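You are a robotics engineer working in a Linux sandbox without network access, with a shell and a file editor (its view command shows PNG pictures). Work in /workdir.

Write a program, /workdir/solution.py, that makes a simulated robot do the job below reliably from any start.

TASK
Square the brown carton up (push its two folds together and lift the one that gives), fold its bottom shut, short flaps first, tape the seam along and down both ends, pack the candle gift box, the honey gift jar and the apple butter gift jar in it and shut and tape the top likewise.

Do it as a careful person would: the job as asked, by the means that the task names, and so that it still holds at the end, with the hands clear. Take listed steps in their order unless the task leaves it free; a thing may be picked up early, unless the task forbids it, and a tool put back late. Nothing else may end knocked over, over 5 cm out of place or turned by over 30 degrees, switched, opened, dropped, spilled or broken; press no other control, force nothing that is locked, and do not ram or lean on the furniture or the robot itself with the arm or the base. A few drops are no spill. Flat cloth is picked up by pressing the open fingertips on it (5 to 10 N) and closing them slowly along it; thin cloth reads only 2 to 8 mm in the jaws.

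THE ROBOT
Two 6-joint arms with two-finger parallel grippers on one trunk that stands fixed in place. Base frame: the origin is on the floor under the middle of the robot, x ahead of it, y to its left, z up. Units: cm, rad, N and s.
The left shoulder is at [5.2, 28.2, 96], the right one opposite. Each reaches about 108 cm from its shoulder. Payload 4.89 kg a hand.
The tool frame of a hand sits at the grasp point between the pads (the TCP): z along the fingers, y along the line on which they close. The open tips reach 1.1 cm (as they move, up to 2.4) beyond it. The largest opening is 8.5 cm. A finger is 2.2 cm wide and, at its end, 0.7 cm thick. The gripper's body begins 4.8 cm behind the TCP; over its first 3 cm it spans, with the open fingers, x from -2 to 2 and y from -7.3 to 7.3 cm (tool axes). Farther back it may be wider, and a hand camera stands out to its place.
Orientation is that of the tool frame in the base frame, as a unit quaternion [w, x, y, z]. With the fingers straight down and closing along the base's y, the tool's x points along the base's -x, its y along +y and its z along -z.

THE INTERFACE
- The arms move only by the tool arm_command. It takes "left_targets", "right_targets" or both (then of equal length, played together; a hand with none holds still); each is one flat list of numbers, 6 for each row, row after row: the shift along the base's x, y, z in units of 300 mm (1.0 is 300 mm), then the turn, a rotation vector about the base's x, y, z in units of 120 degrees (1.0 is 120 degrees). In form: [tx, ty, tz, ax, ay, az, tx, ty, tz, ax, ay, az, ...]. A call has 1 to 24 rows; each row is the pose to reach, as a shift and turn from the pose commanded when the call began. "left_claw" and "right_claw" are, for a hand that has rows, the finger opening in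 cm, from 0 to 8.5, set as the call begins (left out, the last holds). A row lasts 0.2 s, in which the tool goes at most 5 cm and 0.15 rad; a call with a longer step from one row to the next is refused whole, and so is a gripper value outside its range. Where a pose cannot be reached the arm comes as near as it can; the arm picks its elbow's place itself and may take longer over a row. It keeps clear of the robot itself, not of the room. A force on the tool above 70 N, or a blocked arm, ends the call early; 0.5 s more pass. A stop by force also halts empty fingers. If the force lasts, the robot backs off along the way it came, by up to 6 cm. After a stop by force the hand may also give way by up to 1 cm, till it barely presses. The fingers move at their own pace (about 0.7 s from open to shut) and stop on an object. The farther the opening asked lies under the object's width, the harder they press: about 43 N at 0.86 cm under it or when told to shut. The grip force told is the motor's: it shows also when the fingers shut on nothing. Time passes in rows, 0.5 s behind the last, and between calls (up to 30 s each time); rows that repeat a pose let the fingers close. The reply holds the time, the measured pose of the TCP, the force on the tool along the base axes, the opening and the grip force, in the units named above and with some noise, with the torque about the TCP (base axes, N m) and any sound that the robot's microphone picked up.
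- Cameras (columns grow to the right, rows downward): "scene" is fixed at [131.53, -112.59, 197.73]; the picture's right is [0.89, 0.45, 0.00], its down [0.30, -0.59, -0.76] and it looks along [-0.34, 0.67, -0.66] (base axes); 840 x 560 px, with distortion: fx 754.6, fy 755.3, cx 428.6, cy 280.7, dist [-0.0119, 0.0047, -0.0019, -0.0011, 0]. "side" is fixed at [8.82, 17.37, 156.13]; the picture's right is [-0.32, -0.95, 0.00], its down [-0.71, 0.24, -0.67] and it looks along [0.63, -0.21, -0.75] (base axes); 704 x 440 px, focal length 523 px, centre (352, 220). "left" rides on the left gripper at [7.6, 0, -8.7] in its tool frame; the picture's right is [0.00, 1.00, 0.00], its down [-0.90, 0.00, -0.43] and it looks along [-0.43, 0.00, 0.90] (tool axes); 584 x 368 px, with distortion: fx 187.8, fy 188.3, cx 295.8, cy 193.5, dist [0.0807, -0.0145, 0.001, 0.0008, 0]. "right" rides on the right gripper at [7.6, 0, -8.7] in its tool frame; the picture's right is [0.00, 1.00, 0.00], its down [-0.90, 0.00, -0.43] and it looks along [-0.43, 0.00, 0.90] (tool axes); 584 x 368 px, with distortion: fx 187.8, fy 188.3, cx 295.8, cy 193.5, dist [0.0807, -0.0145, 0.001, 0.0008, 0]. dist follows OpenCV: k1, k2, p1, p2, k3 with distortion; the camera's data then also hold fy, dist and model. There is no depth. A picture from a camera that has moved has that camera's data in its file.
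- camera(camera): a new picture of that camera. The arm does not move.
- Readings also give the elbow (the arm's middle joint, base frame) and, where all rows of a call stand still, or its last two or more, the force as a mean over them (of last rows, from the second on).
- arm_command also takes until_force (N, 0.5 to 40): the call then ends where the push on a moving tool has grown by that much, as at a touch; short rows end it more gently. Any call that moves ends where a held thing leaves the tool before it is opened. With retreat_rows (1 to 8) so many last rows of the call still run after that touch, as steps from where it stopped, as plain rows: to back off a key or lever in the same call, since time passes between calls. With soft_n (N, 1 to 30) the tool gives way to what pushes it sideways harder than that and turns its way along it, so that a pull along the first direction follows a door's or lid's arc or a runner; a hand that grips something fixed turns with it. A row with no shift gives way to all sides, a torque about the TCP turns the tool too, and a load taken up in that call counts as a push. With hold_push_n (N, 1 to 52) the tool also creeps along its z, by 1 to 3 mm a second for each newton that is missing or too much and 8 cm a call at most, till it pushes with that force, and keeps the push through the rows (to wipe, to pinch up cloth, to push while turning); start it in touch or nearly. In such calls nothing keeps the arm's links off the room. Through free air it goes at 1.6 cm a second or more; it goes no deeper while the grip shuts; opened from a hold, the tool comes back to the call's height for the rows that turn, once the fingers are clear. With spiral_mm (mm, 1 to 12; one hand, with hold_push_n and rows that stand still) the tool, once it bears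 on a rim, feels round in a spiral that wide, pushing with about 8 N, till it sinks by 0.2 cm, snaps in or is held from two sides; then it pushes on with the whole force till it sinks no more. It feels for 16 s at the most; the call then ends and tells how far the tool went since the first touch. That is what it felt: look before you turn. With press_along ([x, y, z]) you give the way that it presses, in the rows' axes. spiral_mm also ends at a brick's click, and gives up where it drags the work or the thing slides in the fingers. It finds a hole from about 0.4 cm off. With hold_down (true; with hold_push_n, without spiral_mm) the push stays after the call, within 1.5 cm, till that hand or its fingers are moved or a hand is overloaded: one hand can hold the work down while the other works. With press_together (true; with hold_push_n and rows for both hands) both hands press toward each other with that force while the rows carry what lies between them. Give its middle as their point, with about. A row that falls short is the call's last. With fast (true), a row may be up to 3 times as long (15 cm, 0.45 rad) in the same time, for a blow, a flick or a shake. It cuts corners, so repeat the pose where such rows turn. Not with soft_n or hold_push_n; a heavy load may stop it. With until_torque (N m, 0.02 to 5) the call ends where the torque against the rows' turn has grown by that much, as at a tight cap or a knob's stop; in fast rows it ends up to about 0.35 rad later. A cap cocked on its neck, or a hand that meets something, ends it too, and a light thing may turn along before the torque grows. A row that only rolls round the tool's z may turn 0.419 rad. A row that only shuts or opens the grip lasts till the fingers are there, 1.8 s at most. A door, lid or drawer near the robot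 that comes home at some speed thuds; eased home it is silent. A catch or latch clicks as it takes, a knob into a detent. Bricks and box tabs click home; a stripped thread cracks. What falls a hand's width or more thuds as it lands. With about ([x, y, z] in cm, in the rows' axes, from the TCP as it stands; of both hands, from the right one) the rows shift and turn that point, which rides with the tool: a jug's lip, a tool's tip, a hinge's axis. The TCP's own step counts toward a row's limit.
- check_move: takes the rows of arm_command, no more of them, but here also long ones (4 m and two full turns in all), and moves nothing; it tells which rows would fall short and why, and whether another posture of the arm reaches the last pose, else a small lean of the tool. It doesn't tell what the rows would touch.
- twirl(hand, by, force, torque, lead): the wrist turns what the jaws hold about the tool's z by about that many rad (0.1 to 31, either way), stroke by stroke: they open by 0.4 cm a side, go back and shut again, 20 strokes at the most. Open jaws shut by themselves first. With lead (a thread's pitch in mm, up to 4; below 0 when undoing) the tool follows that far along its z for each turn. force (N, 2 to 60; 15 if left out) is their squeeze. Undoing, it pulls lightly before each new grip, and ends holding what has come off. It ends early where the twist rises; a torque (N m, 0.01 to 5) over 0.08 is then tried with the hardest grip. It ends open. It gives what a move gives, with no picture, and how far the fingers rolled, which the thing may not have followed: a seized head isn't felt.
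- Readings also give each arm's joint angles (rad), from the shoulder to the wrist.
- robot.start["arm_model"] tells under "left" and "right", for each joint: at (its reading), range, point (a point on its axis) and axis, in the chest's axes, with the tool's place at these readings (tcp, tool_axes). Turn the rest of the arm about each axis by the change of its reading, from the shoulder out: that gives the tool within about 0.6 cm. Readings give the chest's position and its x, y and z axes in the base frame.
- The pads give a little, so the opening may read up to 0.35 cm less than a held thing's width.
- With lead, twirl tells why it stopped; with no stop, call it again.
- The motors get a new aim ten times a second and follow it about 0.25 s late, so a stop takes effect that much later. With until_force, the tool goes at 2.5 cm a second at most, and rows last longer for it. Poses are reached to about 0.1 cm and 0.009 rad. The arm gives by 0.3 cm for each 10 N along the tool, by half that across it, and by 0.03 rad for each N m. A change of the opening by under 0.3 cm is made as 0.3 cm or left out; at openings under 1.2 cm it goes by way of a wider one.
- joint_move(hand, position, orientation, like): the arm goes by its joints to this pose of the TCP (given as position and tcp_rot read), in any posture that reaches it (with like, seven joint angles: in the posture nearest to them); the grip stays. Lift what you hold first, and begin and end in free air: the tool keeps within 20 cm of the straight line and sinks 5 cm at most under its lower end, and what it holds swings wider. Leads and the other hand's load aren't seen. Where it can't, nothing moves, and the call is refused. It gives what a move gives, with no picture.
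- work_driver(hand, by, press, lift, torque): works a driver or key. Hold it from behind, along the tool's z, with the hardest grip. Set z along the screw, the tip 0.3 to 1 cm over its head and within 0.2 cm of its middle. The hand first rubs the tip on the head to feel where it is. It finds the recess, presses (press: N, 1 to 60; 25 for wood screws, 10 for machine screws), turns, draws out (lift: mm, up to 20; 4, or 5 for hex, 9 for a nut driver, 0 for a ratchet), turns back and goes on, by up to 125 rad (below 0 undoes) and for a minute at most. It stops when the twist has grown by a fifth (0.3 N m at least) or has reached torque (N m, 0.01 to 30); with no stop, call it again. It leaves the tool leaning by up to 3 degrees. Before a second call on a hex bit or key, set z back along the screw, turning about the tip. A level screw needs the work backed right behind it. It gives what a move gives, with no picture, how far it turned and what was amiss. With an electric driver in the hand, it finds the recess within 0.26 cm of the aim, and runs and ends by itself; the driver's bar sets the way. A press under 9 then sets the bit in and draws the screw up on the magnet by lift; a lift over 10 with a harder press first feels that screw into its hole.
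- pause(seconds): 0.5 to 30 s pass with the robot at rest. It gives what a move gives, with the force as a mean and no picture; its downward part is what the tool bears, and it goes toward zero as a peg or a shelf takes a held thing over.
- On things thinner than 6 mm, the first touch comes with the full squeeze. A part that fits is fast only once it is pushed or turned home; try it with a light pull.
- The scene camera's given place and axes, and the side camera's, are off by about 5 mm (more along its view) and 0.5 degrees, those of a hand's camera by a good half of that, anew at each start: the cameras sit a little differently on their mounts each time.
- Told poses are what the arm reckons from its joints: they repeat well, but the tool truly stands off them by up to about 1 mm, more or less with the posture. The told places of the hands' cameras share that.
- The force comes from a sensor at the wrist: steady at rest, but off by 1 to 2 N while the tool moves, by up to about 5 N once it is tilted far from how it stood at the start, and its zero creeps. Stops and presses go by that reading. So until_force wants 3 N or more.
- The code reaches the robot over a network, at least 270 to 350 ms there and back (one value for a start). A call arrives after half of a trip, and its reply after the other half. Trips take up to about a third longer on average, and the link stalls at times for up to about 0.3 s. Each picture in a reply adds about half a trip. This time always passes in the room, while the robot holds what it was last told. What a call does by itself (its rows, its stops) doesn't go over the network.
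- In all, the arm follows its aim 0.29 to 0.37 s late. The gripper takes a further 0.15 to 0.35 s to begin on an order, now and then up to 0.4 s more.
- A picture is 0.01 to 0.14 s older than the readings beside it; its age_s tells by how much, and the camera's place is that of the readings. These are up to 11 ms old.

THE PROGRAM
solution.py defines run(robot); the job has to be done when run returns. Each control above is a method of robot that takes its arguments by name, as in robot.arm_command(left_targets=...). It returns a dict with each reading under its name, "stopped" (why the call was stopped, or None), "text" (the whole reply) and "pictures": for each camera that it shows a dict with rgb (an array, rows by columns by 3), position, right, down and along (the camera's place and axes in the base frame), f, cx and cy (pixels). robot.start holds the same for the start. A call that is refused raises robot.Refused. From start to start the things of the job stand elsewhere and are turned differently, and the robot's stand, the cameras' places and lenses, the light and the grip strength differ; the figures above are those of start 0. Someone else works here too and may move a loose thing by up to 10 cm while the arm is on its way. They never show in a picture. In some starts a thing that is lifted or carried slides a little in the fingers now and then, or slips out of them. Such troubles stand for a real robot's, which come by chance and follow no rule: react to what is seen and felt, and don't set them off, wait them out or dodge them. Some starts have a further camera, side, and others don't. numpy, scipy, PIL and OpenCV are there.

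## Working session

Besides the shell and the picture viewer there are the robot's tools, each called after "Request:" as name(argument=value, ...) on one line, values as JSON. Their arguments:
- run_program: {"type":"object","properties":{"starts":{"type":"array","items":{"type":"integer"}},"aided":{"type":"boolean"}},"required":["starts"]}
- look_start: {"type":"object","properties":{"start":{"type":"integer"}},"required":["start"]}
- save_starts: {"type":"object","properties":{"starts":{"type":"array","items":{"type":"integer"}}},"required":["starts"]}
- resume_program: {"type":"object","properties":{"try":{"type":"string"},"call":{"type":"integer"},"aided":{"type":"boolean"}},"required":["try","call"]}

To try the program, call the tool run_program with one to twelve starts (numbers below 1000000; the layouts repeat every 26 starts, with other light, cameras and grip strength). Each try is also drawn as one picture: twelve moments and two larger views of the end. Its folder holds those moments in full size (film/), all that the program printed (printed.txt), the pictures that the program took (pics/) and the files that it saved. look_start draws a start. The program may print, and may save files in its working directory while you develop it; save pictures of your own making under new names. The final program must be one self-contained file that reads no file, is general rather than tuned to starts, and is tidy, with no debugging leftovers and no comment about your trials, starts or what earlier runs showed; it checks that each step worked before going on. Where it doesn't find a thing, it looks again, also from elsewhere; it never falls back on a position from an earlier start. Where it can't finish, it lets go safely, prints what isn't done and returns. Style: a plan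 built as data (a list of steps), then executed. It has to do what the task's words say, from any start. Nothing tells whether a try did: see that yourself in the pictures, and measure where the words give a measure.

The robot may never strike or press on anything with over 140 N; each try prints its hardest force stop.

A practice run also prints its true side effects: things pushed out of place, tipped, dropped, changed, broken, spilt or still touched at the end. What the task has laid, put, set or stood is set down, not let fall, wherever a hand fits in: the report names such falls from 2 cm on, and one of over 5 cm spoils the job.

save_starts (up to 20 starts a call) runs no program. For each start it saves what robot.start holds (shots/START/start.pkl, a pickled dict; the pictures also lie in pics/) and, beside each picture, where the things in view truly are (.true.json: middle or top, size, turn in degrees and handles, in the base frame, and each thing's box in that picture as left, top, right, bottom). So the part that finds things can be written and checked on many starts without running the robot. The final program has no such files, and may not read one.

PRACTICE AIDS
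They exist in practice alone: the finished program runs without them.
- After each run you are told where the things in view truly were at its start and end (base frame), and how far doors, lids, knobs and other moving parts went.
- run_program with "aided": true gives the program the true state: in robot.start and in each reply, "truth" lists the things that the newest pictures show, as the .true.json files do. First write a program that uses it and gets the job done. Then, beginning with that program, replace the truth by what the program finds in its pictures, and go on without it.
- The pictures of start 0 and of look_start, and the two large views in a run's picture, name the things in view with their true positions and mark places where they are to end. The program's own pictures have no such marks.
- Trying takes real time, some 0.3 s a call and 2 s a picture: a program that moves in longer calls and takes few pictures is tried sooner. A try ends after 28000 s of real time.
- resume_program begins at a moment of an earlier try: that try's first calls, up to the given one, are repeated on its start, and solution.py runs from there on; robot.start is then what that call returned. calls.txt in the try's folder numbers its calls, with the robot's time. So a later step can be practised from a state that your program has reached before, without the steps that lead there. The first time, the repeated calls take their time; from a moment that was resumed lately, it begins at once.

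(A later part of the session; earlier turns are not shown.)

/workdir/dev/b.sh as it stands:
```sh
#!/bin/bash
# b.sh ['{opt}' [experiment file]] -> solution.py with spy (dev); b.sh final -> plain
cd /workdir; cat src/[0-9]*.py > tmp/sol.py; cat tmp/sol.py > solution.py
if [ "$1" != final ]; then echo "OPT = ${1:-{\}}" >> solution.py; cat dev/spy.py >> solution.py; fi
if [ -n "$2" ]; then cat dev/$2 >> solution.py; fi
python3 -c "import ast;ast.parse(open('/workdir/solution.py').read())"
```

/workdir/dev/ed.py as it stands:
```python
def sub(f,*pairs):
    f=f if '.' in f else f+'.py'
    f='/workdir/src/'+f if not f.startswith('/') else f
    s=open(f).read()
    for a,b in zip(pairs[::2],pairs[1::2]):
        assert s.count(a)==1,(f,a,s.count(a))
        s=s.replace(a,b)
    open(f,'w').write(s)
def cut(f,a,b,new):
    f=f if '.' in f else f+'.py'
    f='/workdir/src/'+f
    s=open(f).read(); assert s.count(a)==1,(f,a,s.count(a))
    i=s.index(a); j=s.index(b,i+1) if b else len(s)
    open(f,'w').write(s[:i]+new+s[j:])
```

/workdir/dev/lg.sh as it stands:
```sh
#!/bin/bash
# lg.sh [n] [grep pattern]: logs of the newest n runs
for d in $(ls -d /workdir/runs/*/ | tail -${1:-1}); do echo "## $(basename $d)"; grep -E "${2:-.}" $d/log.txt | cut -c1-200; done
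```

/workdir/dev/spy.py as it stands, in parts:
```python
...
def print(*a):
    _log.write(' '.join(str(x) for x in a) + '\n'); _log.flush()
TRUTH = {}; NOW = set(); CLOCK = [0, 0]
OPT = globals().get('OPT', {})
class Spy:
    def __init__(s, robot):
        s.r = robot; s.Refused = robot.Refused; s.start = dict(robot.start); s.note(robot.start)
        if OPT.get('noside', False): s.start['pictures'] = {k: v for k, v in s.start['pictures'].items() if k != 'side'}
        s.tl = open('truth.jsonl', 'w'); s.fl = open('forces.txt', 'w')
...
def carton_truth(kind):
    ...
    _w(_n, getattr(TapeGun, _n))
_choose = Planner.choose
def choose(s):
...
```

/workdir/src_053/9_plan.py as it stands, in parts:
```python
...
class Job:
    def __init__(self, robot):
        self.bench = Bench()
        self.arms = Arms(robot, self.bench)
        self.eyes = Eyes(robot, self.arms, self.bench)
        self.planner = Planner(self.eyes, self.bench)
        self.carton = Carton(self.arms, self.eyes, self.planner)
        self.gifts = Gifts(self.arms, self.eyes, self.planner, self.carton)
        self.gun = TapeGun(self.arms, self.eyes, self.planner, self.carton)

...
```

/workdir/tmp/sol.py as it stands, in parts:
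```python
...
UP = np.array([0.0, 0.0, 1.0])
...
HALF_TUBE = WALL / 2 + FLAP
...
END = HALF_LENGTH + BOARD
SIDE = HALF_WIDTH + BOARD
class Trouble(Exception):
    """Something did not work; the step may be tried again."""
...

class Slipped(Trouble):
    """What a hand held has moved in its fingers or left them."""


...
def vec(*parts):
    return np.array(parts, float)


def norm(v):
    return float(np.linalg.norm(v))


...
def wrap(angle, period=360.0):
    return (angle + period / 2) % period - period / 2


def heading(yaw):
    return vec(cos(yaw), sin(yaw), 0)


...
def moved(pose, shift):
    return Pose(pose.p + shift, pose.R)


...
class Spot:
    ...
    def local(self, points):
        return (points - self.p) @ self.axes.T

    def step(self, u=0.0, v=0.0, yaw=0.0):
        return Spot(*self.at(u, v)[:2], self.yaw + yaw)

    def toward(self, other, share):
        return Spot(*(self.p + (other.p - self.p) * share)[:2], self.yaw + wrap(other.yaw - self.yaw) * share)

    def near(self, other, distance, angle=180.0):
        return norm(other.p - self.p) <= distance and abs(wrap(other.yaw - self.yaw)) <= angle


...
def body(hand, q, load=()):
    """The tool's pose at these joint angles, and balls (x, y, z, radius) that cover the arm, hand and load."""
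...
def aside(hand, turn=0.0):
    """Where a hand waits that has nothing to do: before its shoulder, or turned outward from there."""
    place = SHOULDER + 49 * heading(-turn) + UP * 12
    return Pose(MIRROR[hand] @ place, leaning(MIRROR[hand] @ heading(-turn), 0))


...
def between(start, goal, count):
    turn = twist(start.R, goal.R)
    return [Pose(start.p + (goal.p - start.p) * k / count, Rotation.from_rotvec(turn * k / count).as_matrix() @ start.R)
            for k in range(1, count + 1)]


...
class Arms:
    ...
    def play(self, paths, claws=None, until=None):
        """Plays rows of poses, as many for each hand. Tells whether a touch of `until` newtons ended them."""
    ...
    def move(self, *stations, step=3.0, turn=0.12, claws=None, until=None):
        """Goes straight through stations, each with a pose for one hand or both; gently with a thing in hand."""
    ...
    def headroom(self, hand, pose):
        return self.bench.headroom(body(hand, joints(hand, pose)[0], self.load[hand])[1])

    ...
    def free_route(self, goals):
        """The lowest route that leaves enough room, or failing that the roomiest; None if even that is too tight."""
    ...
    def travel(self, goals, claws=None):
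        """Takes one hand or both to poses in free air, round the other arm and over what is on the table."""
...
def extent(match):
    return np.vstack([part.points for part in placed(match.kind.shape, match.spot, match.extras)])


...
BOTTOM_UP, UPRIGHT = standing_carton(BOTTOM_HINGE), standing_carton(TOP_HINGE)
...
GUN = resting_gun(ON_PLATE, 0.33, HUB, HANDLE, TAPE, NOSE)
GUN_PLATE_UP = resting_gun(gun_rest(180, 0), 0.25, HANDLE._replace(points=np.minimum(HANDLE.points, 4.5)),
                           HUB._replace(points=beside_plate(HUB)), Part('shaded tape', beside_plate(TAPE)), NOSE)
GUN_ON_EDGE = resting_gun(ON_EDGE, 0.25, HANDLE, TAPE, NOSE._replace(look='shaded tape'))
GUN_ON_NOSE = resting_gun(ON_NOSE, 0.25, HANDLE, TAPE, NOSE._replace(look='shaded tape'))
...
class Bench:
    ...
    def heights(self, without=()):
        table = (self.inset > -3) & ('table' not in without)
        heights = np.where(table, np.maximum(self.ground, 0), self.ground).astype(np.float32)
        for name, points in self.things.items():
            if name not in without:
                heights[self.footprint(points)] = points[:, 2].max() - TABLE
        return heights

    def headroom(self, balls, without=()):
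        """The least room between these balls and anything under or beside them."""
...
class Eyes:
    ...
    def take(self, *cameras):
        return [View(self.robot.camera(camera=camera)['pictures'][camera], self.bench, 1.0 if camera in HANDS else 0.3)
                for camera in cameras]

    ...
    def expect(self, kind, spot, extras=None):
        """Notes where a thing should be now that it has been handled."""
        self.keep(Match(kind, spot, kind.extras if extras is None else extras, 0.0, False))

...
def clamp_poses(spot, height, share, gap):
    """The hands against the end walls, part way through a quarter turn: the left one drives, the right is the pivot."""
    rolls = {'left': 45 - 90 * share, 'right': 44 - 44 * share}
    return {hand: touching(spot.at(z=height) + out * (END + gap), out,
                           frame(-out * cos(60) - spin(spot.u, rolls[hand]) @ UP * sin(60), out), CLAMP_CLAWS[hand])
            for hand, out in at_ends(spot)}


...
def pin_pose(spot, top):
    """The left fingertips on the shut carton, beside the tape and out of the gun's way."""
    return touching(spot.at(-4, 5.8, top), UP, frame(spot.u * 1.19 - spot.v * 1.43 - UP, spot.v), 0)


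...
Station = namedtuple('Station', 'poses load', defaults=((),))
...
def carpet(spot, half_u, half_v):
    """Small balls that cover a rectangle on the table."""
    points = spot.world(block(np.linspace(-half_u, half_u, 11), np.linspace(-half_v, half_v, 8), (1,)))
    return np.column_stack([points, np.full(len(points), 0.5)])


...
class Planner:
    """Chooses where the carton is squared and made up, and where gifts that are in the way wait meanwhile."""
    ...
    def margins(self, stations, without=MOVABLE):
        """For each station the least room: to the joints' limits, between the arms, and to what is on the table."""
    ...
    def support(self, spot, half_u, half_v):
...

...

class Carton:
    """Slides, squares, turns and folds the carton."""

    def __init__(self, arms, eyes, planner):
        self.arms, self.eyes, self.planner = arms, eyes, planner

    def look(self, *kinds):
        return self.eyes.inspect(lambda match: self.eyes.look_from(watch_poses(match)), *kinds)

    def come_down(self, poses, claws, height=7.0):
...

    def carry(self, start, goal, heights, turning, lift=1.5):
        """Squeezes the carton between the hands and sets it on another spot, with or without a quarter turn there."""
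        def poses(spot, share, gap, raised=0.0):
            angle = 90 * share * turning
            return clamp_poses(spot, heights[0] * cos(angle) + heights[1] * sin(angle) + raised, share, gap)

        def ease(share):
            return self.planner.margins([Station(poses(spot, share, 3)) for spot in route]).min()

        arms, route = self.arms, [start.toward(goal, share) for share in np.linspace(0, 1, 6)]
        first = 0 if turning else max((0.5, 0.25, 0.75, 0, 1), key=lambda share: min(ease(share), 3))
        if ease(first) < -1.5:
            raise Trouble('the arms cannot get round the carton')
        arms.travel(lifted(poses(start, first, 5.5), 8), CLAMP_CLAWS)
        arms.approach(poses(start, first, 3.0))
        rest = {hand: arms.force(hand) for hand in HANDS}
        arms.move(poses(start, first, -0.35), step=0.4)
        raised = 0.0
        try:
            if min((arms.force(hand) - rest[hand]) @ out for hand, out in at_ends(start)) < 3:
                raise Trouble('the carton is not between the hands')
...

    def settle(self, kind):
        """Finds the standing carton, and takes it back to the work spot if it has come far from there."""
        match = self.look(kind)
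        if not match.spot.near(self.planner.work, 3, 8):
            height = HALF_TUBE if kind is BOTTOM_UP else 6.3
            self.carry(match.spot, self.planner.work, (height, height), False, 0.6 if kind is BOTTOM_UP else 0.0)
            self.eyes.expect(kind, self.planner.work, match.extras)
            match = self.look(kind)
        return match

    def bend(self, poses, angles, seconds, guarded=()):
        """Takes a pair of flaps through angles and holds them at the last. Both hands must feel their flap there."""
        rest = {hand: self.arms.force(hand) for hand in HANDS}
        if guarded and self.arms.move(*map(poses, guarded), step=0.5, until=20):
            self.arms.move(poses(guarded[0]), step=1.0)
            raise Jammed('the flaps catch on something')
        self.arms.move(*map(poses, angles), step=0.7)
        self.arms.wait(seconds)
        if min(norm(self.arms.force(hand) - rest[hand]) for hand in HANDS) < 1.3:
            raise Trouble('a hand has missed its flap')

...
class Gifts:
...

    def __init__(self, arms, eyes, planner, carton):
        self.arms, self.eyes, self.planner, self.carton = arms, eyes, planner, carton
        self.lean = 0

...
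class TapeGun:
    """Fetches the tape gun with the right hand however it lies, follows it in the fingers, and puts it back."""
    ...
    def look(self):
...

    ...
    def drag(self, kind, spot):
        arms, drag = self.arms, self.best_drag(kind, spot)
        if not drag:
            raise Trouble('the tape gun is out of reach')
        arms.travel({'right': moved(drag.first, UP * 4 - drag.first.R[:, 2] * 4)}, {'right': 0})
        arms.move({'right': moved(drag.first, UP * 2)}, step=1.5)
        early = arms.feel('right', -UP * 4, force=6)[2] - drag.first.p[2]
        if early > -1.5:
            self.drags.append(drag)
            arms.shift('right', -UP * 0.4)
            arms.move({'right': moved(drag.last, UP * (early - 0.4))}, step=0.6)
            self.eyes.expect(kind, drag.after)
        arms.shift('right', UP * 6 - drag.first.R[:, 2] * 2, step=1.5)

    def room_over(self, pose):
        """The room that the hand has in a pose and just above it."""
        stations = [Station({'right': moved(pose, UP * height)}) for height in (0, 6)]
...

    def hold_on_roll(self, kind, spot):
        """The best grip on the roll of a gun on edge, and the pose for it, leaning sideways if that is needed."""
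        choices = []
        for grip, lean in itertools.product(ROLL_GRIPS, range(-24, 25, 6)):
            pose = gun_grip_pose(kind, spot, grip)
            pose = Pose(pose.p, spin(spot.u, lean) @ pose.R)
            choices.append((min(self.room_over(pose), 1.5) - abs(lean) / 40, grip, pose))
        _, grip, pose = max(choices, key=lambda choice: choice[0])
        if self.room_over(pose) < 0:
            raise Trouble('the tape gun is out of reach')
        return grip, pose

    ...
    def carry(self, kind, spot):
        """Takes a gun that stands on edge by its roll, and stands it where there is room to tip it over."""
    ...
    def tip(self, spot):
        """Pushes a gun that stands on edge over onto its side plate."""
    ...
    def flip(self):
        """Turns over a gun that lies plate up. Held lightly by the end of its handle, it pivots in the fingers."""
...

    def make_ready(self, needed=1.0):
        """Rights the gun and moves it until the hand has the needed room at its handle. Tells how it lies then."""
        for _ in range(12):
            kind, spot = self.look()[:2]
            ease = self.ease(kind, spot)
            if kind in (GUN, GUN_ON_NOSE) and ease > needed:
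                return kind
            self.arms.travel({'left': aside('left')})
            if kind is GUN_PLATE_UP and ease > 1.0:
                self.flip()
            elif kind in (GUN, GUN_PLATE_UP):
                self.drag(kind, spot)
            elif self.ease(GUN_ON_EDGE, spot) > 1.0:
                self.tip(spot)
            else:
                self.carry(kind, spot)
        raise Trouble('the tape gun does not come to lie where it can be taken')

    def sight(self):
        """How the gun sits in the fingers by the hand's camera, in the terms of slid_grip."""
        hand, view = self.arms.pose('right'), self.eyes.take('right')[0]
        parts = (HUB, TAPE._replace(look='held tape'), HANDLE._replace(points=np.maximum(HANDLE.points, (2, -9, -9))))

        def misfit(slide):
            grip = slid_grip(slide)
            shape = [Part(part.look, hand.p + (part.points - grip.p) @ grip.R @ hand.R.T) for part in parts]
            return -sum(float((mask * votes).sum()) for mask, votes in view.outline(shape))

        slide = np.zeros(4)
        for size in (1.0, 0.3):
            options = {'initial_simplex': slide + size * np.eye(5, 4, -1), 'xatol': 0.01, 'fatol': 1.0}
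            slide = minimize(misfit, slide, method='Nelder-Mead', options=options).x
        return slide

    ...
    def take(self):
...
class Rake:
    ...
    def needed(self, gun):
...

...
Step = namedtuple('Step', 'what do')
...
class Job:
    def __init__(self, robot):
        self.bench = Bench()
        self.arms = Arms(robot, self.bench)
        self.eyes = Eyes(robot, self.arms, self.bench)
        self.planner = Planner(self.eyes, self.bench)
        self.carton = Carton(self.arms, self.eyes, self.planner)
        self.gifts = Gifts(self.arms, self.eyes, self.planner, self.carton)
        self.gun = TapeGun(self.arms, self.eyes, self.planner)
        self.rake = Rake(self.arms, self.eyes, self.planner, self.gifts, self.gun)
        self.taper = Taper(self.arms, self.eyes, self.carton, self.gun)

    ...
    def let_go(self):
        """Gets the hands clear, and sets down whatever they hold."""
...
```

Request:
resume_program(try="102_start165", call=225, aided=true)

```text
start 165: the program ran to its end; ended at 596 s after 4 calls; force stops 0; side effects: none; picture: runs/104_start165/film.png
truly, at the start (base frame, cm): brown carton middle [70.9, -8.2, 74.2], turned -29.0 degrees; candle gift box middle [86.1, 10.3, 75.6], turned -159.0 degrees; brown carton inside top [68.5, -12.6, 81.8], turned -29.0 degrees; honey gift jar middle [64.2, 12.8, 77.0], turned -163.0 degrees; apple butter gift jar middle [54.4, 17.3, 77.0], turned -157.0 degrees; brown carton left bottom flap middle [63.5, -14.4, 74.8], turned to 0.0 degrees (shut 90.0, open 0.0); brown carton front bottom flap middle [66.4, -16.5, 74.2], turned to 0.0 degrees (shut 90.0, open 0.0); brown carton back bottom flap middle [79.5, -23.6, 75.1], turned to 0.0 degrees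 (shut 90.0, open 0.0); brown carton right bottom flap middle [82.8, -25.0, 74.4], turned to -0.0 degrees (shut 90.0, open 0.0); brown carton left wall middle [67.8, -6.5, 74.8], turned to 2.0 degrees (shut 90.0, open 0.0); brown carton back wall middle [84.0, -15.4, 75.1], turned to 178.0 degrees (shut 90.0, open 0.0); brown carton right wall middle [87.1, -17.1, 74.4], turned to 2.0 degrees (shut 90.0, open 0.0); brown carton left top flap middle [72.1, 1.4, 74.8], turned to 0.0 degrees (shut 90.0, open 0.0); brown carton front top flap middle [75.4, 0.0, 74.2], turned to 0.0 degrees (shut 90.0, open 0.0)
truly, at the end (base frame, cm): brown carton middle [70.9, -22.6, 87.1], turned -46.0 degrees; candle gift box middle [73.7, 26.0, 75.6], turned 0.0 degrees; brown carton inside top [76.3, -17.2, 92.1], turned -46.0 degrees; honey gift jar middle [83.9, 14.1, 77.0], turned -123.0 degrees; apple butter gift jar middle [53.7, 24.1, 77.0], turned -136.0 degrees; brown carton left bottom flap middle [71.3, -12.1, 92.1], turned to 93.0 degrees (shut 90.0, open 0.0); brown carton left wall middle [68.7, -9.3, 87.1], turned to 88.3 degrees (shut 90.0, open 0.0); red tape gun middle [76.2, 1.1, 78.9], turned -166.0 degrees; brown carton back bottom flap middle [79.4, -14.8, 92.7], turned to 90.3 degrees (shut 90.0, open 0.0); brown carton back wall middle [82.1, -12.1, 87.1], turned to 91.7 degrees (shut 90.0, open 0.0); brown carton front bottom flap middle [73.6, -19.9, 92.7], turned to 90.2 degrees (shut 90.0, open 0.0); brown carton left top flap middle [68.7, -9.3, 78.2], turned to 0.2 degrees (shut 90.0, open 0.0); brown carton right bottom flap middle [81.7, -22.6, 92.3], turned to 90.1 degrees (shut 90.0, open 0.0); brown carton back top flap middle [82.1, -12.2,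 77.8], turned to 0.6 degrees (shut 90.0, open 0.0); brown carton right wall middle [84.3, -25.3, 87.1], turned to 88.3 degrees (shut 90.0, open 0.0); leaflet middle [109.4, 19.7, 87.3], turned -36.0 degrees
truly, parts that move: brown carton left bottom flap turns from 90 (shut) to 0 (open) degrees: 0 at the start, 0 to 154.1 on the way, 93 at the end; brown carton front bottom flap turns from 90 (shut) to 0 (open) degrees: 0 at the start, 0 to 90.3 on the way, 90.2 at the end; brown carton back bottom flap turns from 90 (shut) to 0 (open) degrees: 0 at the start, 0 to 90.3 on the way, 90.3 at the end; brown carton right bottom flap turns from 90 (shut) to 0 (open) degrees: -0 at the start, -0.1 to 147.8 on the way, 90.1 at the end; brown carton left wall turns from 90 (shut) to 0 (open) degrees: 2 at the start, 2 to 133.7 on the way, 88.3 at the end; brown carton back wall turns from 90 (shut) to 0 (open) degrees: 178 at the start, 46.3 to 178 on the way, 91.7 at the end; brown carton right wall turns from 90 (shut) to 0 (open) degrees: 2 at the start, 2 to 133.7 on the way, 88.3 at the end; brown carton left top flap turns from 90 (shut) to 0 (open) degrees: 0 at the start, 0 to 0.4 on the way, 0.2 at the end
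```

```bash
cd /workdir; cat runs/104_start165/log.txt | cut -c1-250; ls runs/104_start165/pics runs/104_start165/film; cat runs/104_start165/forces.txt; tail -12 runs/104_start165/calls.txt
```

```text
t: 592.5
left_position: [75.54, 10.67, 105.96]
left_tcp_rot: [0.491, 0.836, 0.195, -0.147]
left_contact_force: [-0.2, 1.5, 0.6]
left_ft_torque: [-0.01, -0.04, 0.01]
left_grip_width: 0.0
left_grip_force: 19.7
left_joint angles: [-0.047, 0.578, 0.0, 1.311, 1.691, 0.504, -2.847]
left_elbow: [29.19, 42.41, 131.61]
right_position: [46.2, 11.47, 114.35]
right_tcp_rot: [0.428, -0.461, 0.757, -0.177]
right_contact_force: [0.4, -1.7, 0.6]
right_ft_torque: [0.05, 0.15, 0.24]
right_grip_width: 0.0
right_grip_force: 19.5
right_joint angles: [0.934, 0.239, 0.0, 1.759, 2.796, 2.183, -0.426]
right_elbow: [11.41, -33.51, 137.29]
left joints allow a turn about the tool's z of: [0.175, -5.934]
chest position: [-0.01, 0.02, 96.0]
chest axes: [[1.0, 0.0, 0.0], [0.0, 1.0, 0.0], [0.0, 0.0, 1.0]]
spot [66.62674123 -7.28907319 74.        ] -45.0 hand [-27.70855511  -1.17921938  40.35      ]
the tape gun has slipped from the right hand
Not done: tape the bottom; lay the carton on its side; stand it on its bottom; spread the long top flaps; pack the candle gift box; pack the honey gift jar; pack the apple butter gift jar; fold the short top flaps; fold the long top flaps; tape the t
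runs/104_start165/film:
00_0s.png
01_37s.png
02_67s.png
03_91s.png
04_118s.png
05_153s.png
06_185s.png
07_241s.png
08_313s.png
09_402s.png
10_505s.png
11_596s.png

runs/104_start165/pics:
268_right.json
268_right.png
269_scene.json
269_scene.png
270_side.json
270_side.png
229 596 attempt2.experiment l [-5.8 18.3 32. ] F[-1  1  0] w0.0 g19 r [-26.7  -1.1  40.9] F[ 2 -1  1] w0.0 g20 
218 579.9 s arm_command
219 581.4 s arm_command
220 583.0 s arm_command
221 584.8 s arm_command
222 586.6 s arm_command
223 588.7 s arm_command
224 591.0 s arm_command
225 592.5 s arm_command
226 593.0 s camera
227 593.5 s camera
228 594.2 s camera
229 595.8 s arm_command
```

```bash
cd /workdir; python3 - <<'EOF'
import cv2,numpy as np
a=cv2.imread('runs/104_start165/pics/269_scene.png'); b=cv2.imread('runs/102_start165/film/10_564s.png'); print(a.shape,b.shape)
b=cv2.resize(b,(840,560))
cv2.imwrite('tmp/a.png',np.hstack([b,a]))
EOF
```

```text
(560, 840, 3) (400, 640, 3)
```

View /workdir/tmp/a.png

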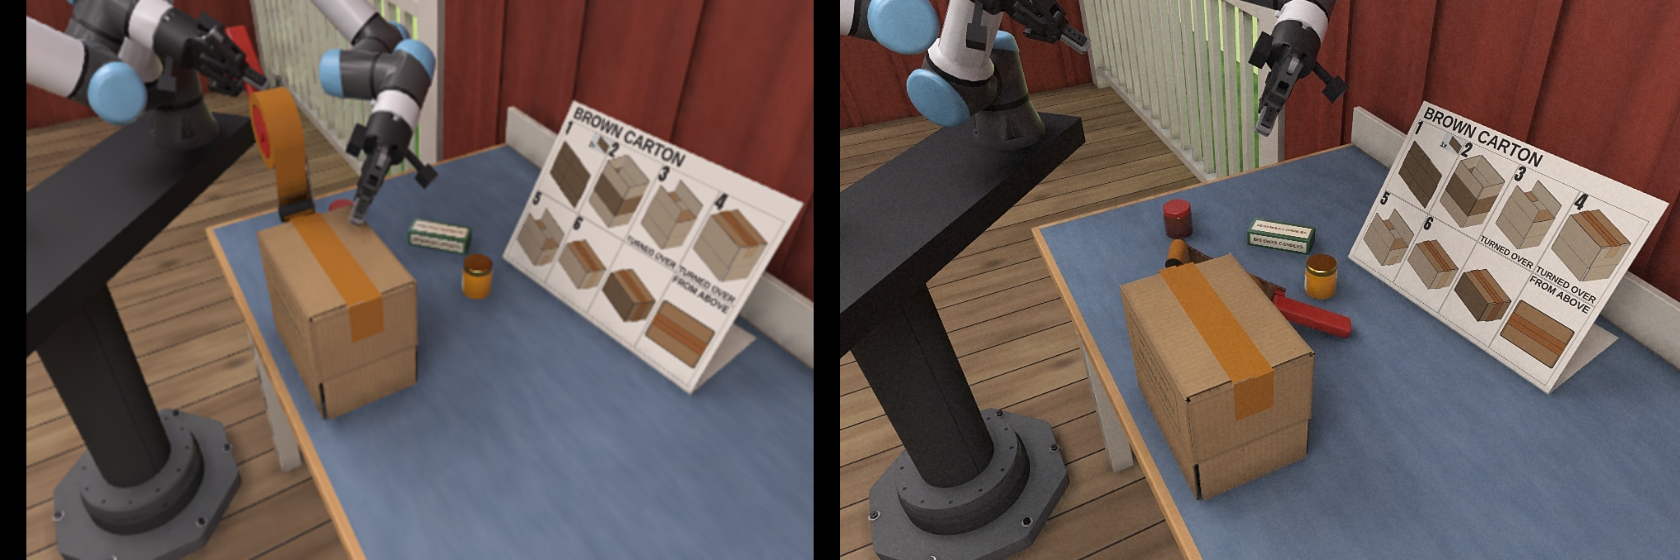

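```bash
cd /workdir; grep -H "SLIP" runs/*/log.txt | sed -e 's/runs\///' -e 's/\/log.txt: *!!//' | cut -c1-110; echo; grep -H "gun has sl" runs/*/printed.txt | sed -e 's/runs\///' -e 's/\/printed.txt//' | cut -c1-120
```

```text
055_start11 176 put_back.travel ['SLIP z 30 21', 'heard: thud']
055_start12 262 set_down.travel ['SLIP z 24 34', 'heard: thud']
056_start18 275 pack.pick ['SLIP z 8 34']
056_start20 157 put_back.travel ['SLIP z 32 22']
056_start21 47 set_down.travel ['SLIP z 14 34']
056_start21 198 tape.lay_strip ['SLIP z 22 33']
057_start20 260 put_back.travel ['SLIP z 30 19']
061_start20 20 set_aside.pick ['SLIP z 6 34']
061_start21 213 put_back.travel ['SLIP z 30 12']
061_start21 317 pack.pick ['SLIP z 8 34']
061_start21 437 put_back.travel ['SLIP z 23 24']
061_start7 52 set_aside.pick ['SLIP z 8 34']
061_start7 138 attempt2.fold_long_flaps ['SLIP z 24 24']
061_start7 228 put_back.travel ['SLIP z 30 21']
062_start26 65 set_aside.pick ['SLIP z 8 34']
062_start26 370 gauge.travel ['SLIP z 23 10']
062_start30 23 set_aside.pick ['SLIP z 34 8']
062_start31 111 attempt2.fold_long_flaps ['SLIP z 23 23']
062_start31 256 set_down.travel ['SLIP z 10 34']
062_start34 295 pack.pick ['SLIP z 8 34']
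062_start36 204 tape.lay_strip ['SLIP z 30 38', 'heard: thud']
062_start37 136 gauge.travel ['SLIP z 30 14']
063_start36 56 set_down.travel ['SLIP z 6 34']
063_start41 291 set_down.travel ['SLIP z 20 34', 'heard: thud']
063_start44 39 set_aside.pick ['SLIP z 8 34']
063_start44 131 gauge.travel ['SLIP z 30 9']
063_start44 380 gauge.travel ['SLIP z 22 24']
071_start30 419 lay_strip.along_seam ['SLIP z 15 33']
071_start44 183 tape.lay_strip ['SLIP z 30 40', 'heard: thud']
071_start50 87 square.open_up ['SLIP z 2 5']
071_start56 138 attempt2.fold_long_flaps ['SLIP z 23 23']
076_start58 54 set_down.travel ['SLIP z 9 34']
076_start60 146 gauge.travel ['SLIP z 30 22']
076_start60 322 put_back.travel ['SLIP z 30 14']
076_start62 21 set_down.travel ['SLIP z 8 34']
076_start64 354 let_go.back_off ['SLIP z 23 7']
088_start108 23 set_aside.pick ['SLIP z 34 8']
088_start108 166 attempt2.fold_long_flaps ['SLIP z 24 24']
088_start108 460 lay_strip.along_seam ['SLIP z 15 32']
088_start113 162 gauge.travel ['SLIP z 30 16']
088_start120 23 set_down.travel ['SLIP z 8 34']
093_start135 269 set_down.travel ['SLIP z 24 34', 'heard: thud']
098_start135 577 set_down.travel ['SLIP z 15 34']
100_start135 716 experiment.travel ['SLIP z 34 8']

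077_start75:tape the bottom: the tape gun has slipped from the right hand
077_start76:tape the top: the tape gun has slipped from the right hand
078_start103:tape the bottom: the tape gun has slipped from the right hand
078_start83:tape the bottom: the tape gun has slipped from the right hand
078_start83:tape the bottom: the tape gun has slipped from the right hand
078_start88:tape the bottom: the tape gun has slipped from the right hand
078_start88:tape the top: the tape gun has slipped from the right hand
078_start88:tape the top: the tape gun has slipped from the right hand
082_start92:tape the top: the tape gun has slid too far in the fingers
082_start95:tape the bottom: the tape gun has slipped from the right hand
083_start100:tape the top: the tape gun has slipped from the right hand
084_start113:tape the top: the tape gun has slipped from the right hand
084_start120:tape the bottom: the tape gun has slipped from the right hand
084_start120:tape the top: the tape gun has slipped from the right hand
084_start121:tape the bottom: the tape gun has slipped from the right hand
084_start121:tape the bottom: the tape gun has slipped from the right hand
084_start121:tape the top: the tape gun has slipped from the right hand
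084_start127:tape the bottom: the tape gun has slipped from the right hand
089_start133:tape the bottom: the tape gun has slipped from the right hand
089_start155:tape the top: the tape gun has slipped from the right hand
092_start135:tape the bottom: the tape gun has slipped from the right hand
101_start221:tape the top: the tape gun has slipped from the right hand
102_start159:tape the top: the tape gun has slipped from the right hand
102_start165:tape the bottom: the tape gun has slipped from the right hand
102_start167:tape the bottom: the tape gun has slipped from the right hand
102_start172:tape the bottom: the tape gun has slipped from the right hand
```

```bash
cd /workdir; python3 - <<'EOF'
import sys; sys.path.insert(0,'dev')
from ed import *
sub('1_base','''class Slipped(Trouble):''','''class Cramped(Trouble):
    """A hand has no room where it is needed."""


class Slipped(Trouble):''')
sub('7_carton','''class Carton:
''','''def distance_to(spot, points):
    """The least distance from the standing carton at this spot to any of these points, seen from above."""
    return np.linalg.norm(np.maximum(np.abs(spot.local(points)[:, :2]) - (END, SIDE), 0), axis=1).min()


class Carton:
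''')
cut('7_carton','    def settle(self, kind):','    def bend(','''    def grip_height(self, match):
        """How high to take the standing carton: at the middle of its walls, or higher to clear what lies beside it."""
        def ease(height):
            return min(self.planner.margins([Station(clamp_poses(match.spot, height, 0.5, 3))])[0], 1.0)

        middle = HALF_TUBE if match.kind is BOTTOM_UP else 6.3
        return max((middle, middle + 2.5), key=ease)

    def take_to(self, match, goal):
        """Takes the standing carton to another spot, and finds it there."""
        self.carry(match.spot, goal, [self.grip_height(match)] * 2, False, 0.6 if match.kind is BOTTOM_UP else 0.0)
        self.eyes.expect(match.kind, goal, match.extras)
        return self.look(match.kind)

    def settle(self, kind):
        """Finds the standing carton, and takes it back to the work spot if it has come far from there."""
        match = self.look(kind)
        return match if match.spot.near(self.planner.work, 3, 8) else self.take_to(match, self.planner.work)

    def give_way(self, name):
        """Takes the standing carton away from a thing that has fallen beside it. Tells whether there was any need."""
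        def worth(goal):
            route = [match.spot.toward(goal, share) for share in (0.2, 0.6, 1)]
            hands = planner.margins([Station(clamp_poses(goal, height, 0.5, gap)) for gap in (0, 6)]).min()
            others = min(planner.bench.headroom(carpet(spot, END, SIDE), ('table', 'carton', name)) for spot in route)
            lack = min(hands - 1, others - 2, planner.support(goal, END, SIDE) - 1, 0)
            gaps = min(distance_to(goal, points), 16) + 3 * min(distance_to(route[0], points), 2)
            return gaps + 10 * lack - 0.1 * norm(goal.p - match.spot.p)

        planner, match, points = self.planner, self.eyes.known['carton'], extent(self.eyes.known[name])
        if match.kind not in (BOTTOM_UP, UPRIGHT) or distance_to(match.spot, points) > 12:
            return False
        match = self.look(match.kind)
        height = self.grip_height(match)
        steps = [heading(way) * length for way in range(0, 360, 20) for length in (6, 11, 16)]
        self.take_to(match, max((match.spot.step(*step[:2]) for step in steps), key=worth))
        return True

''')
sub('8b_gun','''    def __init__(self, arms, eyes, planner):
        self.arms, self.eyes, self.planner, self.bench = arms, eyes, planner, planner.bench
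''','''    def __init__(self, arms, eyes, planner, carton):
        self.arms, self.eyes, self.planner, self.carton, self.bench = arms, eyes, planner, carton, planner.bench
''','''        if not drag:
            raise Trouble(''','''        if not drag:
            raise Cramped(''','''        if self.room_over(pose) < 0:
            raise Trouble(''','''        if self.room_over(pose) < 0:
            raise Cramped(''')
cut('8b_gun','    def make_ready(','    def sight(','''    def improve(self, kind, spot):
        """Takes one step toward a gun that lies on its plate with room at its handle."""
        self.arms.travel({'left': aside('left')})
        if kind is GUN_PLATE_UP and self.ease(kind, spot) > 1.0:
            self.flip()
        elif kind in (GUN, GUN_PLATE_UP):
            self.drag(kind, spot)
        elif self.ease(GUN_ON_EDGE, spot) > 1.0:
            self.tip(spot)
        else:
            self.carry(kind, spot)

    def make_ready(self, needed=1.0):
        """Rights the gun and moves it until the hand has the needed room at its handle. Tells how it lies then."""
        for _ in range(12):
            kind, spot = self.look()[:2]
            if kind in (GUN, GUN_ON_NOSE) and self.ease(kind, spot) > needed:
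                return kind
            try:
                self.improve(kind, spot)
            except Cramped:
                if not self.carton.give_way(GUN.name):
                    raise
        raise Trouble('the tape gun does not come to lie where it can be taken')

''')
sub('9_plan','TapeGun(self.arms, self.eyes, self.planner)','TapeGun(self.arms, self.eyes, self.planner, self.carton)')
sub('/workdir/dev/spy.py','''_choose = Planner.choose''','''_take_to = Carton.take_to
def take_to(s, m, g):
    print('   do', CLOCK[1], 'carton by', m.spot.local(g.p).round(0)[:2], 'h', s.grip_height(m)); return _take_to(s, m, g)
Carton.take_to = take_to
_choose = Planner.choose''')
EOF
grep -n "in (BOTTOM_UP\|in (GUN" src/*.py | head; dev/b.sh '{"resume": ("103", 225), "state": 200, "dropped": True, "until": "stand it on its bottom"}'
```

```text
src/7_carton.py:182:        if match.kind not in (BOTTOM_UP, UPRIGHT) or distance_to(match.spot, points) > 12:
src/8b_gun.py:34:    if kind in (GUN, GUN_ON_NOSE):
src/8b_gun.py:222:        elif kind in (GUN, GUN_PLATE_UP):
src/8b_gun.py:233:            if kind in (GUN, GUN_ON_NOSE) and self.ease(kind, spot) > needed:
```

Request:
resume_program(try="102_start165", call=225, aided=true)

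```text
start 165: the program ran to its end; ended at 919 s after 119 calls; force stops 0; side effects: none; picture: runs/105_start165/film.png
truly, at the start (base frame, cm): brown carton middle [70.9, -8.2, 74.2], turned -29.0 degrees; candle gift box middle [86.1, 10.3, 75.6], turned -159.0 degrees; brown carton inside top [68.5, -12.6, 81.8], turned -29.0 degrees; honey gift jar middle [64.2, 12.8, 77.0], turned -163.0 degrees; apple butter gift jar middle [54.4, 17.3, 77.0], turned -157.0 degrees; brown carton left bottom flap middle [63.5, -14.4, 74.8], turned to 0.0 degrees (shut 90.0, open 0.0); brown carton front bottom flap middle [66.4, -16.5, 74.2], turned to 0.0 degrees (shut 90.0, open 0.0); brown carton back bottom flap middle [79.5, -23.6, 75.1], turned to 0.0 degrees (shut 90.0, open 0.0); brown carton right bottom flap middle [82.8, -25.0, 74.4], turned to -0.0 degrees (shut 90.0, open 0.0); brown carton left wall middle [67.8, -6.5, 74.8], turned to 2.0 degrees (shut 90.0, open 0.0); brown carton back wall middle [84.0, -15.4, 75.1], turned to 178.0 degrees (shut 90.0, open 0.0); brown carton right wall middle [87.1, -17.1, 74.4], turned to 2.0 degrees (shut 90.0, open 0.0); brown carton left top flap middle [72.1, 1.4, 74.8], turned to 0.0 degrees (shut 90.0, open 0.0); brown carton front top flap middle [75.4, 0.0, 74.2], turned to 0.0 degrees (shut 90.0, open 0.0)
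truly, at the end (base frame, cm): brown carton middle [66.7, -6.4, 89.5], turned -46.0 degrees; candle gift box middle [73.7, 26.0, 75.6], turned 0.0 degrees; honey gift jar middle [83.9, 14.1, 77.0], turned -123.0 degrees; apple butter gift jar middle [53.7, 24.1, 77.0], turned -136.0 degrees; brown carton left wall middle [59.1, 1.6, 81.8], turned to 88.4 degrees (shut 90.0, open 0.0); brown carton right wall middle [74.6, -14.6, 81.9], turned to 88.4 degrees (shut 90.0, open 0.0); brown carton left top flap middle [52.6, -4.7, 81.8], turned to 0.2 degrees (shut 90.0, open 0.0); brown carton right top flap middle [68.1, -20.8, 81.9], turned to 0.1 degrees (shut 90.0, open 0.0); brown carton right bottom flap middle [75.6, -8.2, 81.8], turned to 90.0 degrees (shut 90.0, open 0.0); brown carton front top flap middle [59.9, -12.9, 89.5], turned to 0.6 degrees (shut 90.0, open 0.0); brown carton front bottom flap middle [70.7, -2.5, 85.7], turned to 90.2 degrees (shut 90.0, open 0.0); brown carton back bottom flap middle [70.9, -2.8, 78.0], turned to 90.3 degrees (shut 90.0, open 0.0); brown carton back wall middle [66.9, -6.7, 74.2], turned to 91.6 degrees (shut 90.0, open 0.0); brown carton back top flap middle [60.2, -13.2, 74.2], turned to 0.9 degrees (shut 90.0, open 0.0); red tape gun middle [111.2, -38.2, 76.9], turned 44.0 degrees
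truly, parts that move: brown carton left bottom flap turns from 90 (shut) to 0 (open) degrees: 0 at the start, 0 to 93 on the way, 92.3 at the end; brown carton front bottom flap turns from 90 (shut) to 0 (open) degrees: 0 at the start, 0 to 90.2 on the way, 90.2 at the end; brown carton back bottom flap turns from 90 (shut) to 0 (open) degrees: 0 at the start, 0 to 90.3 on the way, 90.3 at the end; brown carton right bottom flap turns from 90 (shut) to 0 (open) degrees: -0 at the start, -0 to 90.1 on the way, 90 at the end; brown carton left wall turns from 90 (shut) to 0 (open) degrees: 2 at the start, 2 to 88.4 on the way, 88.4 at the end; brown carton back wall turns from 90 (shut) to 0 (open) degrees: 178 at the start, 91.6 to 178 on the way, 91.6 at the end; brown carton right wall turns from 90 (shut) to 0 (open) degrees: 2 at the start, 2 to 88.4 on the way, 88.4 at the end; brown carton left top flap turns from 90 (shut) to 0 (open) degrees: 0 at the start, 0 to 0.2 on the way, 0.2 at the end
```

```bash
cd /workdir; dev/lg.sh 1 | cut -c1-150
```

```text
## 105_start165
== tape the bottom call 225 t 592
   see 228 botup 76.7 -17.5 -42 [90, 90, 52, 52] s368.77 err -0.3 -0.0 -3 [93, 90, 90, 90]
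   see 230 botup 76.5 -17.7 -44 [90, 90, 20, 87] s440.76 err -0.3 0.3 -1 [93, 90, 90, 90]
   see 235 gun-edge 85.9 3.6 -166  s115.74 err 0.6 0.1 0 tilt 90
   seek 235 tape gun True
   see 239 gun-edge 84.8 3.2 -167  s213.82 err -0.6 0.0 1 tilt 90
   do 240 carry
   see 244 botup 76.1 -16.8 -44 [78, 86, -1, 82] s966.15 err 0.6 -0.0 -1 [93, 90, 90, 90]
   do 244 carton by [ 6. -2.] h 15.55
   see 253 botup 78.3 -22.3 -43 [76, 86, -59, 82] s1045.92 err 0.3 0.3 -3 [93, 90, 90, 90]
   see 258 gun-edge 85.2 3.2 -167  s254.92 err -0.1 -0.1 1 tilt 90
   do 259 carry
   see 274 gun-edge 49.1 11.6 -30  s183.14 err 0.0 -0.0 0 tilt 90
   do 275 tip
   see 284 gun 43.7 2.4 -48  s243.07 err -0.6 -0.3 1 tilt 0
   see 288 gun 43.7 2.3 -48  s259.45 err -0.6 -0.2 1 tilt 0
   see 291 gun 43.4 2.6 -48  s88.80 err -0.2 -0.2 2 tilt 0
   hold 306 [-0.3 -0.1 -0. ] pitch -4.4 True
   see 314 botup 78.1 -22.6 -44 [62, 63, -3, 84] s1021.67 err 0.2 0.6 -2 [93, 90, 90, 90]
   do 314 carton by [-20.   4.] h 13.05
tape the bottom: a pose is out of reach
   see 319 botup 78.2 -22.4 -43 [68, 78, -8, 84] s1030.71 err 0.3 0.4 -3 [93, 90, 90, 90]
   do 319 carton by [-19.   4.] h 13.05
tape the bottom: a pose is out of reach
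   see 322 botup 78.3 -22.4 -42 [68, 80, -14, 84] s1060.72 err 0.3 0.3 -3 [93, 90, 90, 90]
   do 322 carton by [-19.   4.] h 13.05
   see 331 botup 67.0 -6.7 -48 [78, 62, -14, 42] s977.97 err -0.2 0.3 -1 [93, 90, 90, 90]
== lay the carton on its side call 331 t 884
   see 334 botup 67.0 -6.7 -48 [78, 63, -14, 38] s952.11 err -0.2 0.3 -1 [93, 90, 90, 90]
   see 344 lying 66.5 -6.9 -45  s685.42 err -0.0 0.5 -1
== stand it on its bottom call 344 t 917
Not done: stand it on its bottom; spread the long top flaps; pack the candle gift box; pack the honey gift jar; pack the apple butter gift jar; fold t
```

```bash
cd /workdir; python3 - <<'EOF'
import sys; sys.path.insert(0,'dev')
from ed import *
sub('7_carton','''        def ease(share):
            return self.planner.margins([Station(poses(spot, share, 3)) for spot in route]).min()

        arms, route = self.arms, [start.toward(goal, share) for share in np.linspace(0, 1, 6)]
        first = 0 if turning else max((0.5, 0.25, 0.75, 0, 1), key=lambda share: min(ease(share), 3))
        if ease(first) < -1.5:
''','''        arms, route = self.arms, [start.toward(goal, share) for share in np.linspace(0, 1, 6)]
        first = 0 if turning else self.best_hold(route, heights[0])[1]
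        if self.planner.margins([Station(poses(spot, first, 3)) for spot in route]).min() < -1.5:
''','''    def carry(self, start,''','''    def best_hold(self, route, height):
        """The room that the hands have to take the carton along a route, and the roll of theirs that gives the most."""
        def ease(share):
            stations = [Station(clamp_poses(spot, height, share, 3)) for spot in route]
            stations += [Station(clamp_poses(spot, height + 10, share, 6)) for spot in (route[0], route[-1])]
            return min(self.planner.margins(stations).min(), 3)

        return max(((ease(share), share) for share in (0.5, 0.25, 0.75, 0, 1)), key=lambda choice: choice[0])

    def carry(self, start,''')
cut('7_carton','    def grip_height(','    def take_to(','''    def grip_height(self, match):
        """How high to take the standing carton: at the middle of its walls, or higher to clear what lies beside it."""
        middle = HALF_TUBE if match.kind is BOTTOM_UP else 6.3
        return max((middle, middle + 2.5), key=lambda height: min(self.best_hold([match.spot], height)[0], 1.0))

''')
sub('7_carton','''            hands = planner.margins([Station(clamp_poses(goal, height, 0.5, gap)) for gap in (0, 6)]).min()
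''','','''lack = min(hands - 1, others - 2,''','''lack = min(self.best_hold([goal], height)[0] - 2, others - 2,''')
EOF
cat > dev/x_drop.py <<'EOF'

import random
RND = random.Random()
def _drop(job, kind, hinge):
    """takes the gun and lets it fall somewhere on the ways that it is carried"""
    arms, gun, taper = job.arms, job.gun, job.taper
    spot, top = job.eyes.spot(kind), hinge + 0.4
    at = partial(taper.at, spot)
    gun.take()
    phase = RND.choice(OPT.get('phases', ['rise', 'over', 'over', 'down', 'travel']))
    arms.travel({'left': moved(pin_pose(spot, top), spot.v * 12 + UP * 10)})
    way = {'rise': (at(-END - 4, top - 5.4, 180, 0, 42), at(-END - 4, top + 5, 180, 0, 42)),
           'over': (at(-END - 4, top + 5, 180, 0, 42), at(END + 4, top + 5, 90, 0, 0)),
           'down': (at(END + 4, top + 5, 90, 0, 0), at(taper.WAITING, top - 2, 90, 0, 0))}
    share = RND.random()
    if phase == 'travel':
        rows = arms.free_route(at(taper.WAITING, 5, 90, 0, 0))
        arms.move(*({'right': body('right', row['right'])[0]} for row in rows[:max(2, int(len(rows) * (0.3 + 0.7 * share)))]), step=4.5, turn=0.14)
    else:
        arms.travel(at(taper.WAITING, 5, 90, 0, 0))
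        path = [at(taper.WAITING, top - 2, 90, 0, 0), at(END + 4, top + 5, 90, 0, 0), at(-END - 4, top + 5, 180, 0, 42)]
        n = {'down': 1, 'over': 2, 'rise': 3}[phase]
        a, b = way[phase]
        arms.move(*path[:n], {'right': between(a['right'], b['right'], 20)[int(share * 20)]})
    print('-- DROP', CLOCK[1], phase, '%.2f' % share)
    try: arms.play({'right': [arms.aim['right']] * 8}, {'right': 3.2}); arms.play({'right': [arms.aim['right']] * 4}, {'right': 0})
    except Slipped: pass
    if arms.held['right']: print('   still held')
    job.eyes.take('scene')
    g, c = TRUTH['red tape gun'], carton_truth(kind)
    print('   fell', 'red tape gun' in NOW, spot.local(vec(*g['centre'])).round(0), 'yaw', round(wrap(g['yaw'] - spot.yaw)), 'tilt', g.get('tilt'), 'carton', c and (spot.local(c.p).round(0)[:2], round(wrap(c.yaw - spot.yaw, 180))))
    job.let_go()

_attempt3 = Job.attempt
def attempt3(s, step):
    if not _attempt3(s, step): return False
    if step.what in ('tape the bottom', 'tape the top'):
        kind, hinge = step.do.args
        RND.seed(int(s.planner.work.p[0] * 1000) + OPT.get('seed', 0) + int(hinge))
        for _ in range(OPT['drops'][kind is UPRIGHT]):
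            try: _drop(s, kind, hinge)
            except Trouble as t: print('cannot drop', t); s.let_go()
            if not _attempt3(s, Step('recover', step.do)) or not _attempt3(s, Step('tidy', s.gun.tidy)): return False
    return True
Job.attempt = attempt3
EOF
dev/b.sh '{"drops": (3, 0), "until": "lay the carton on its side"}' x_drop.py
```

```text
(no output)
```

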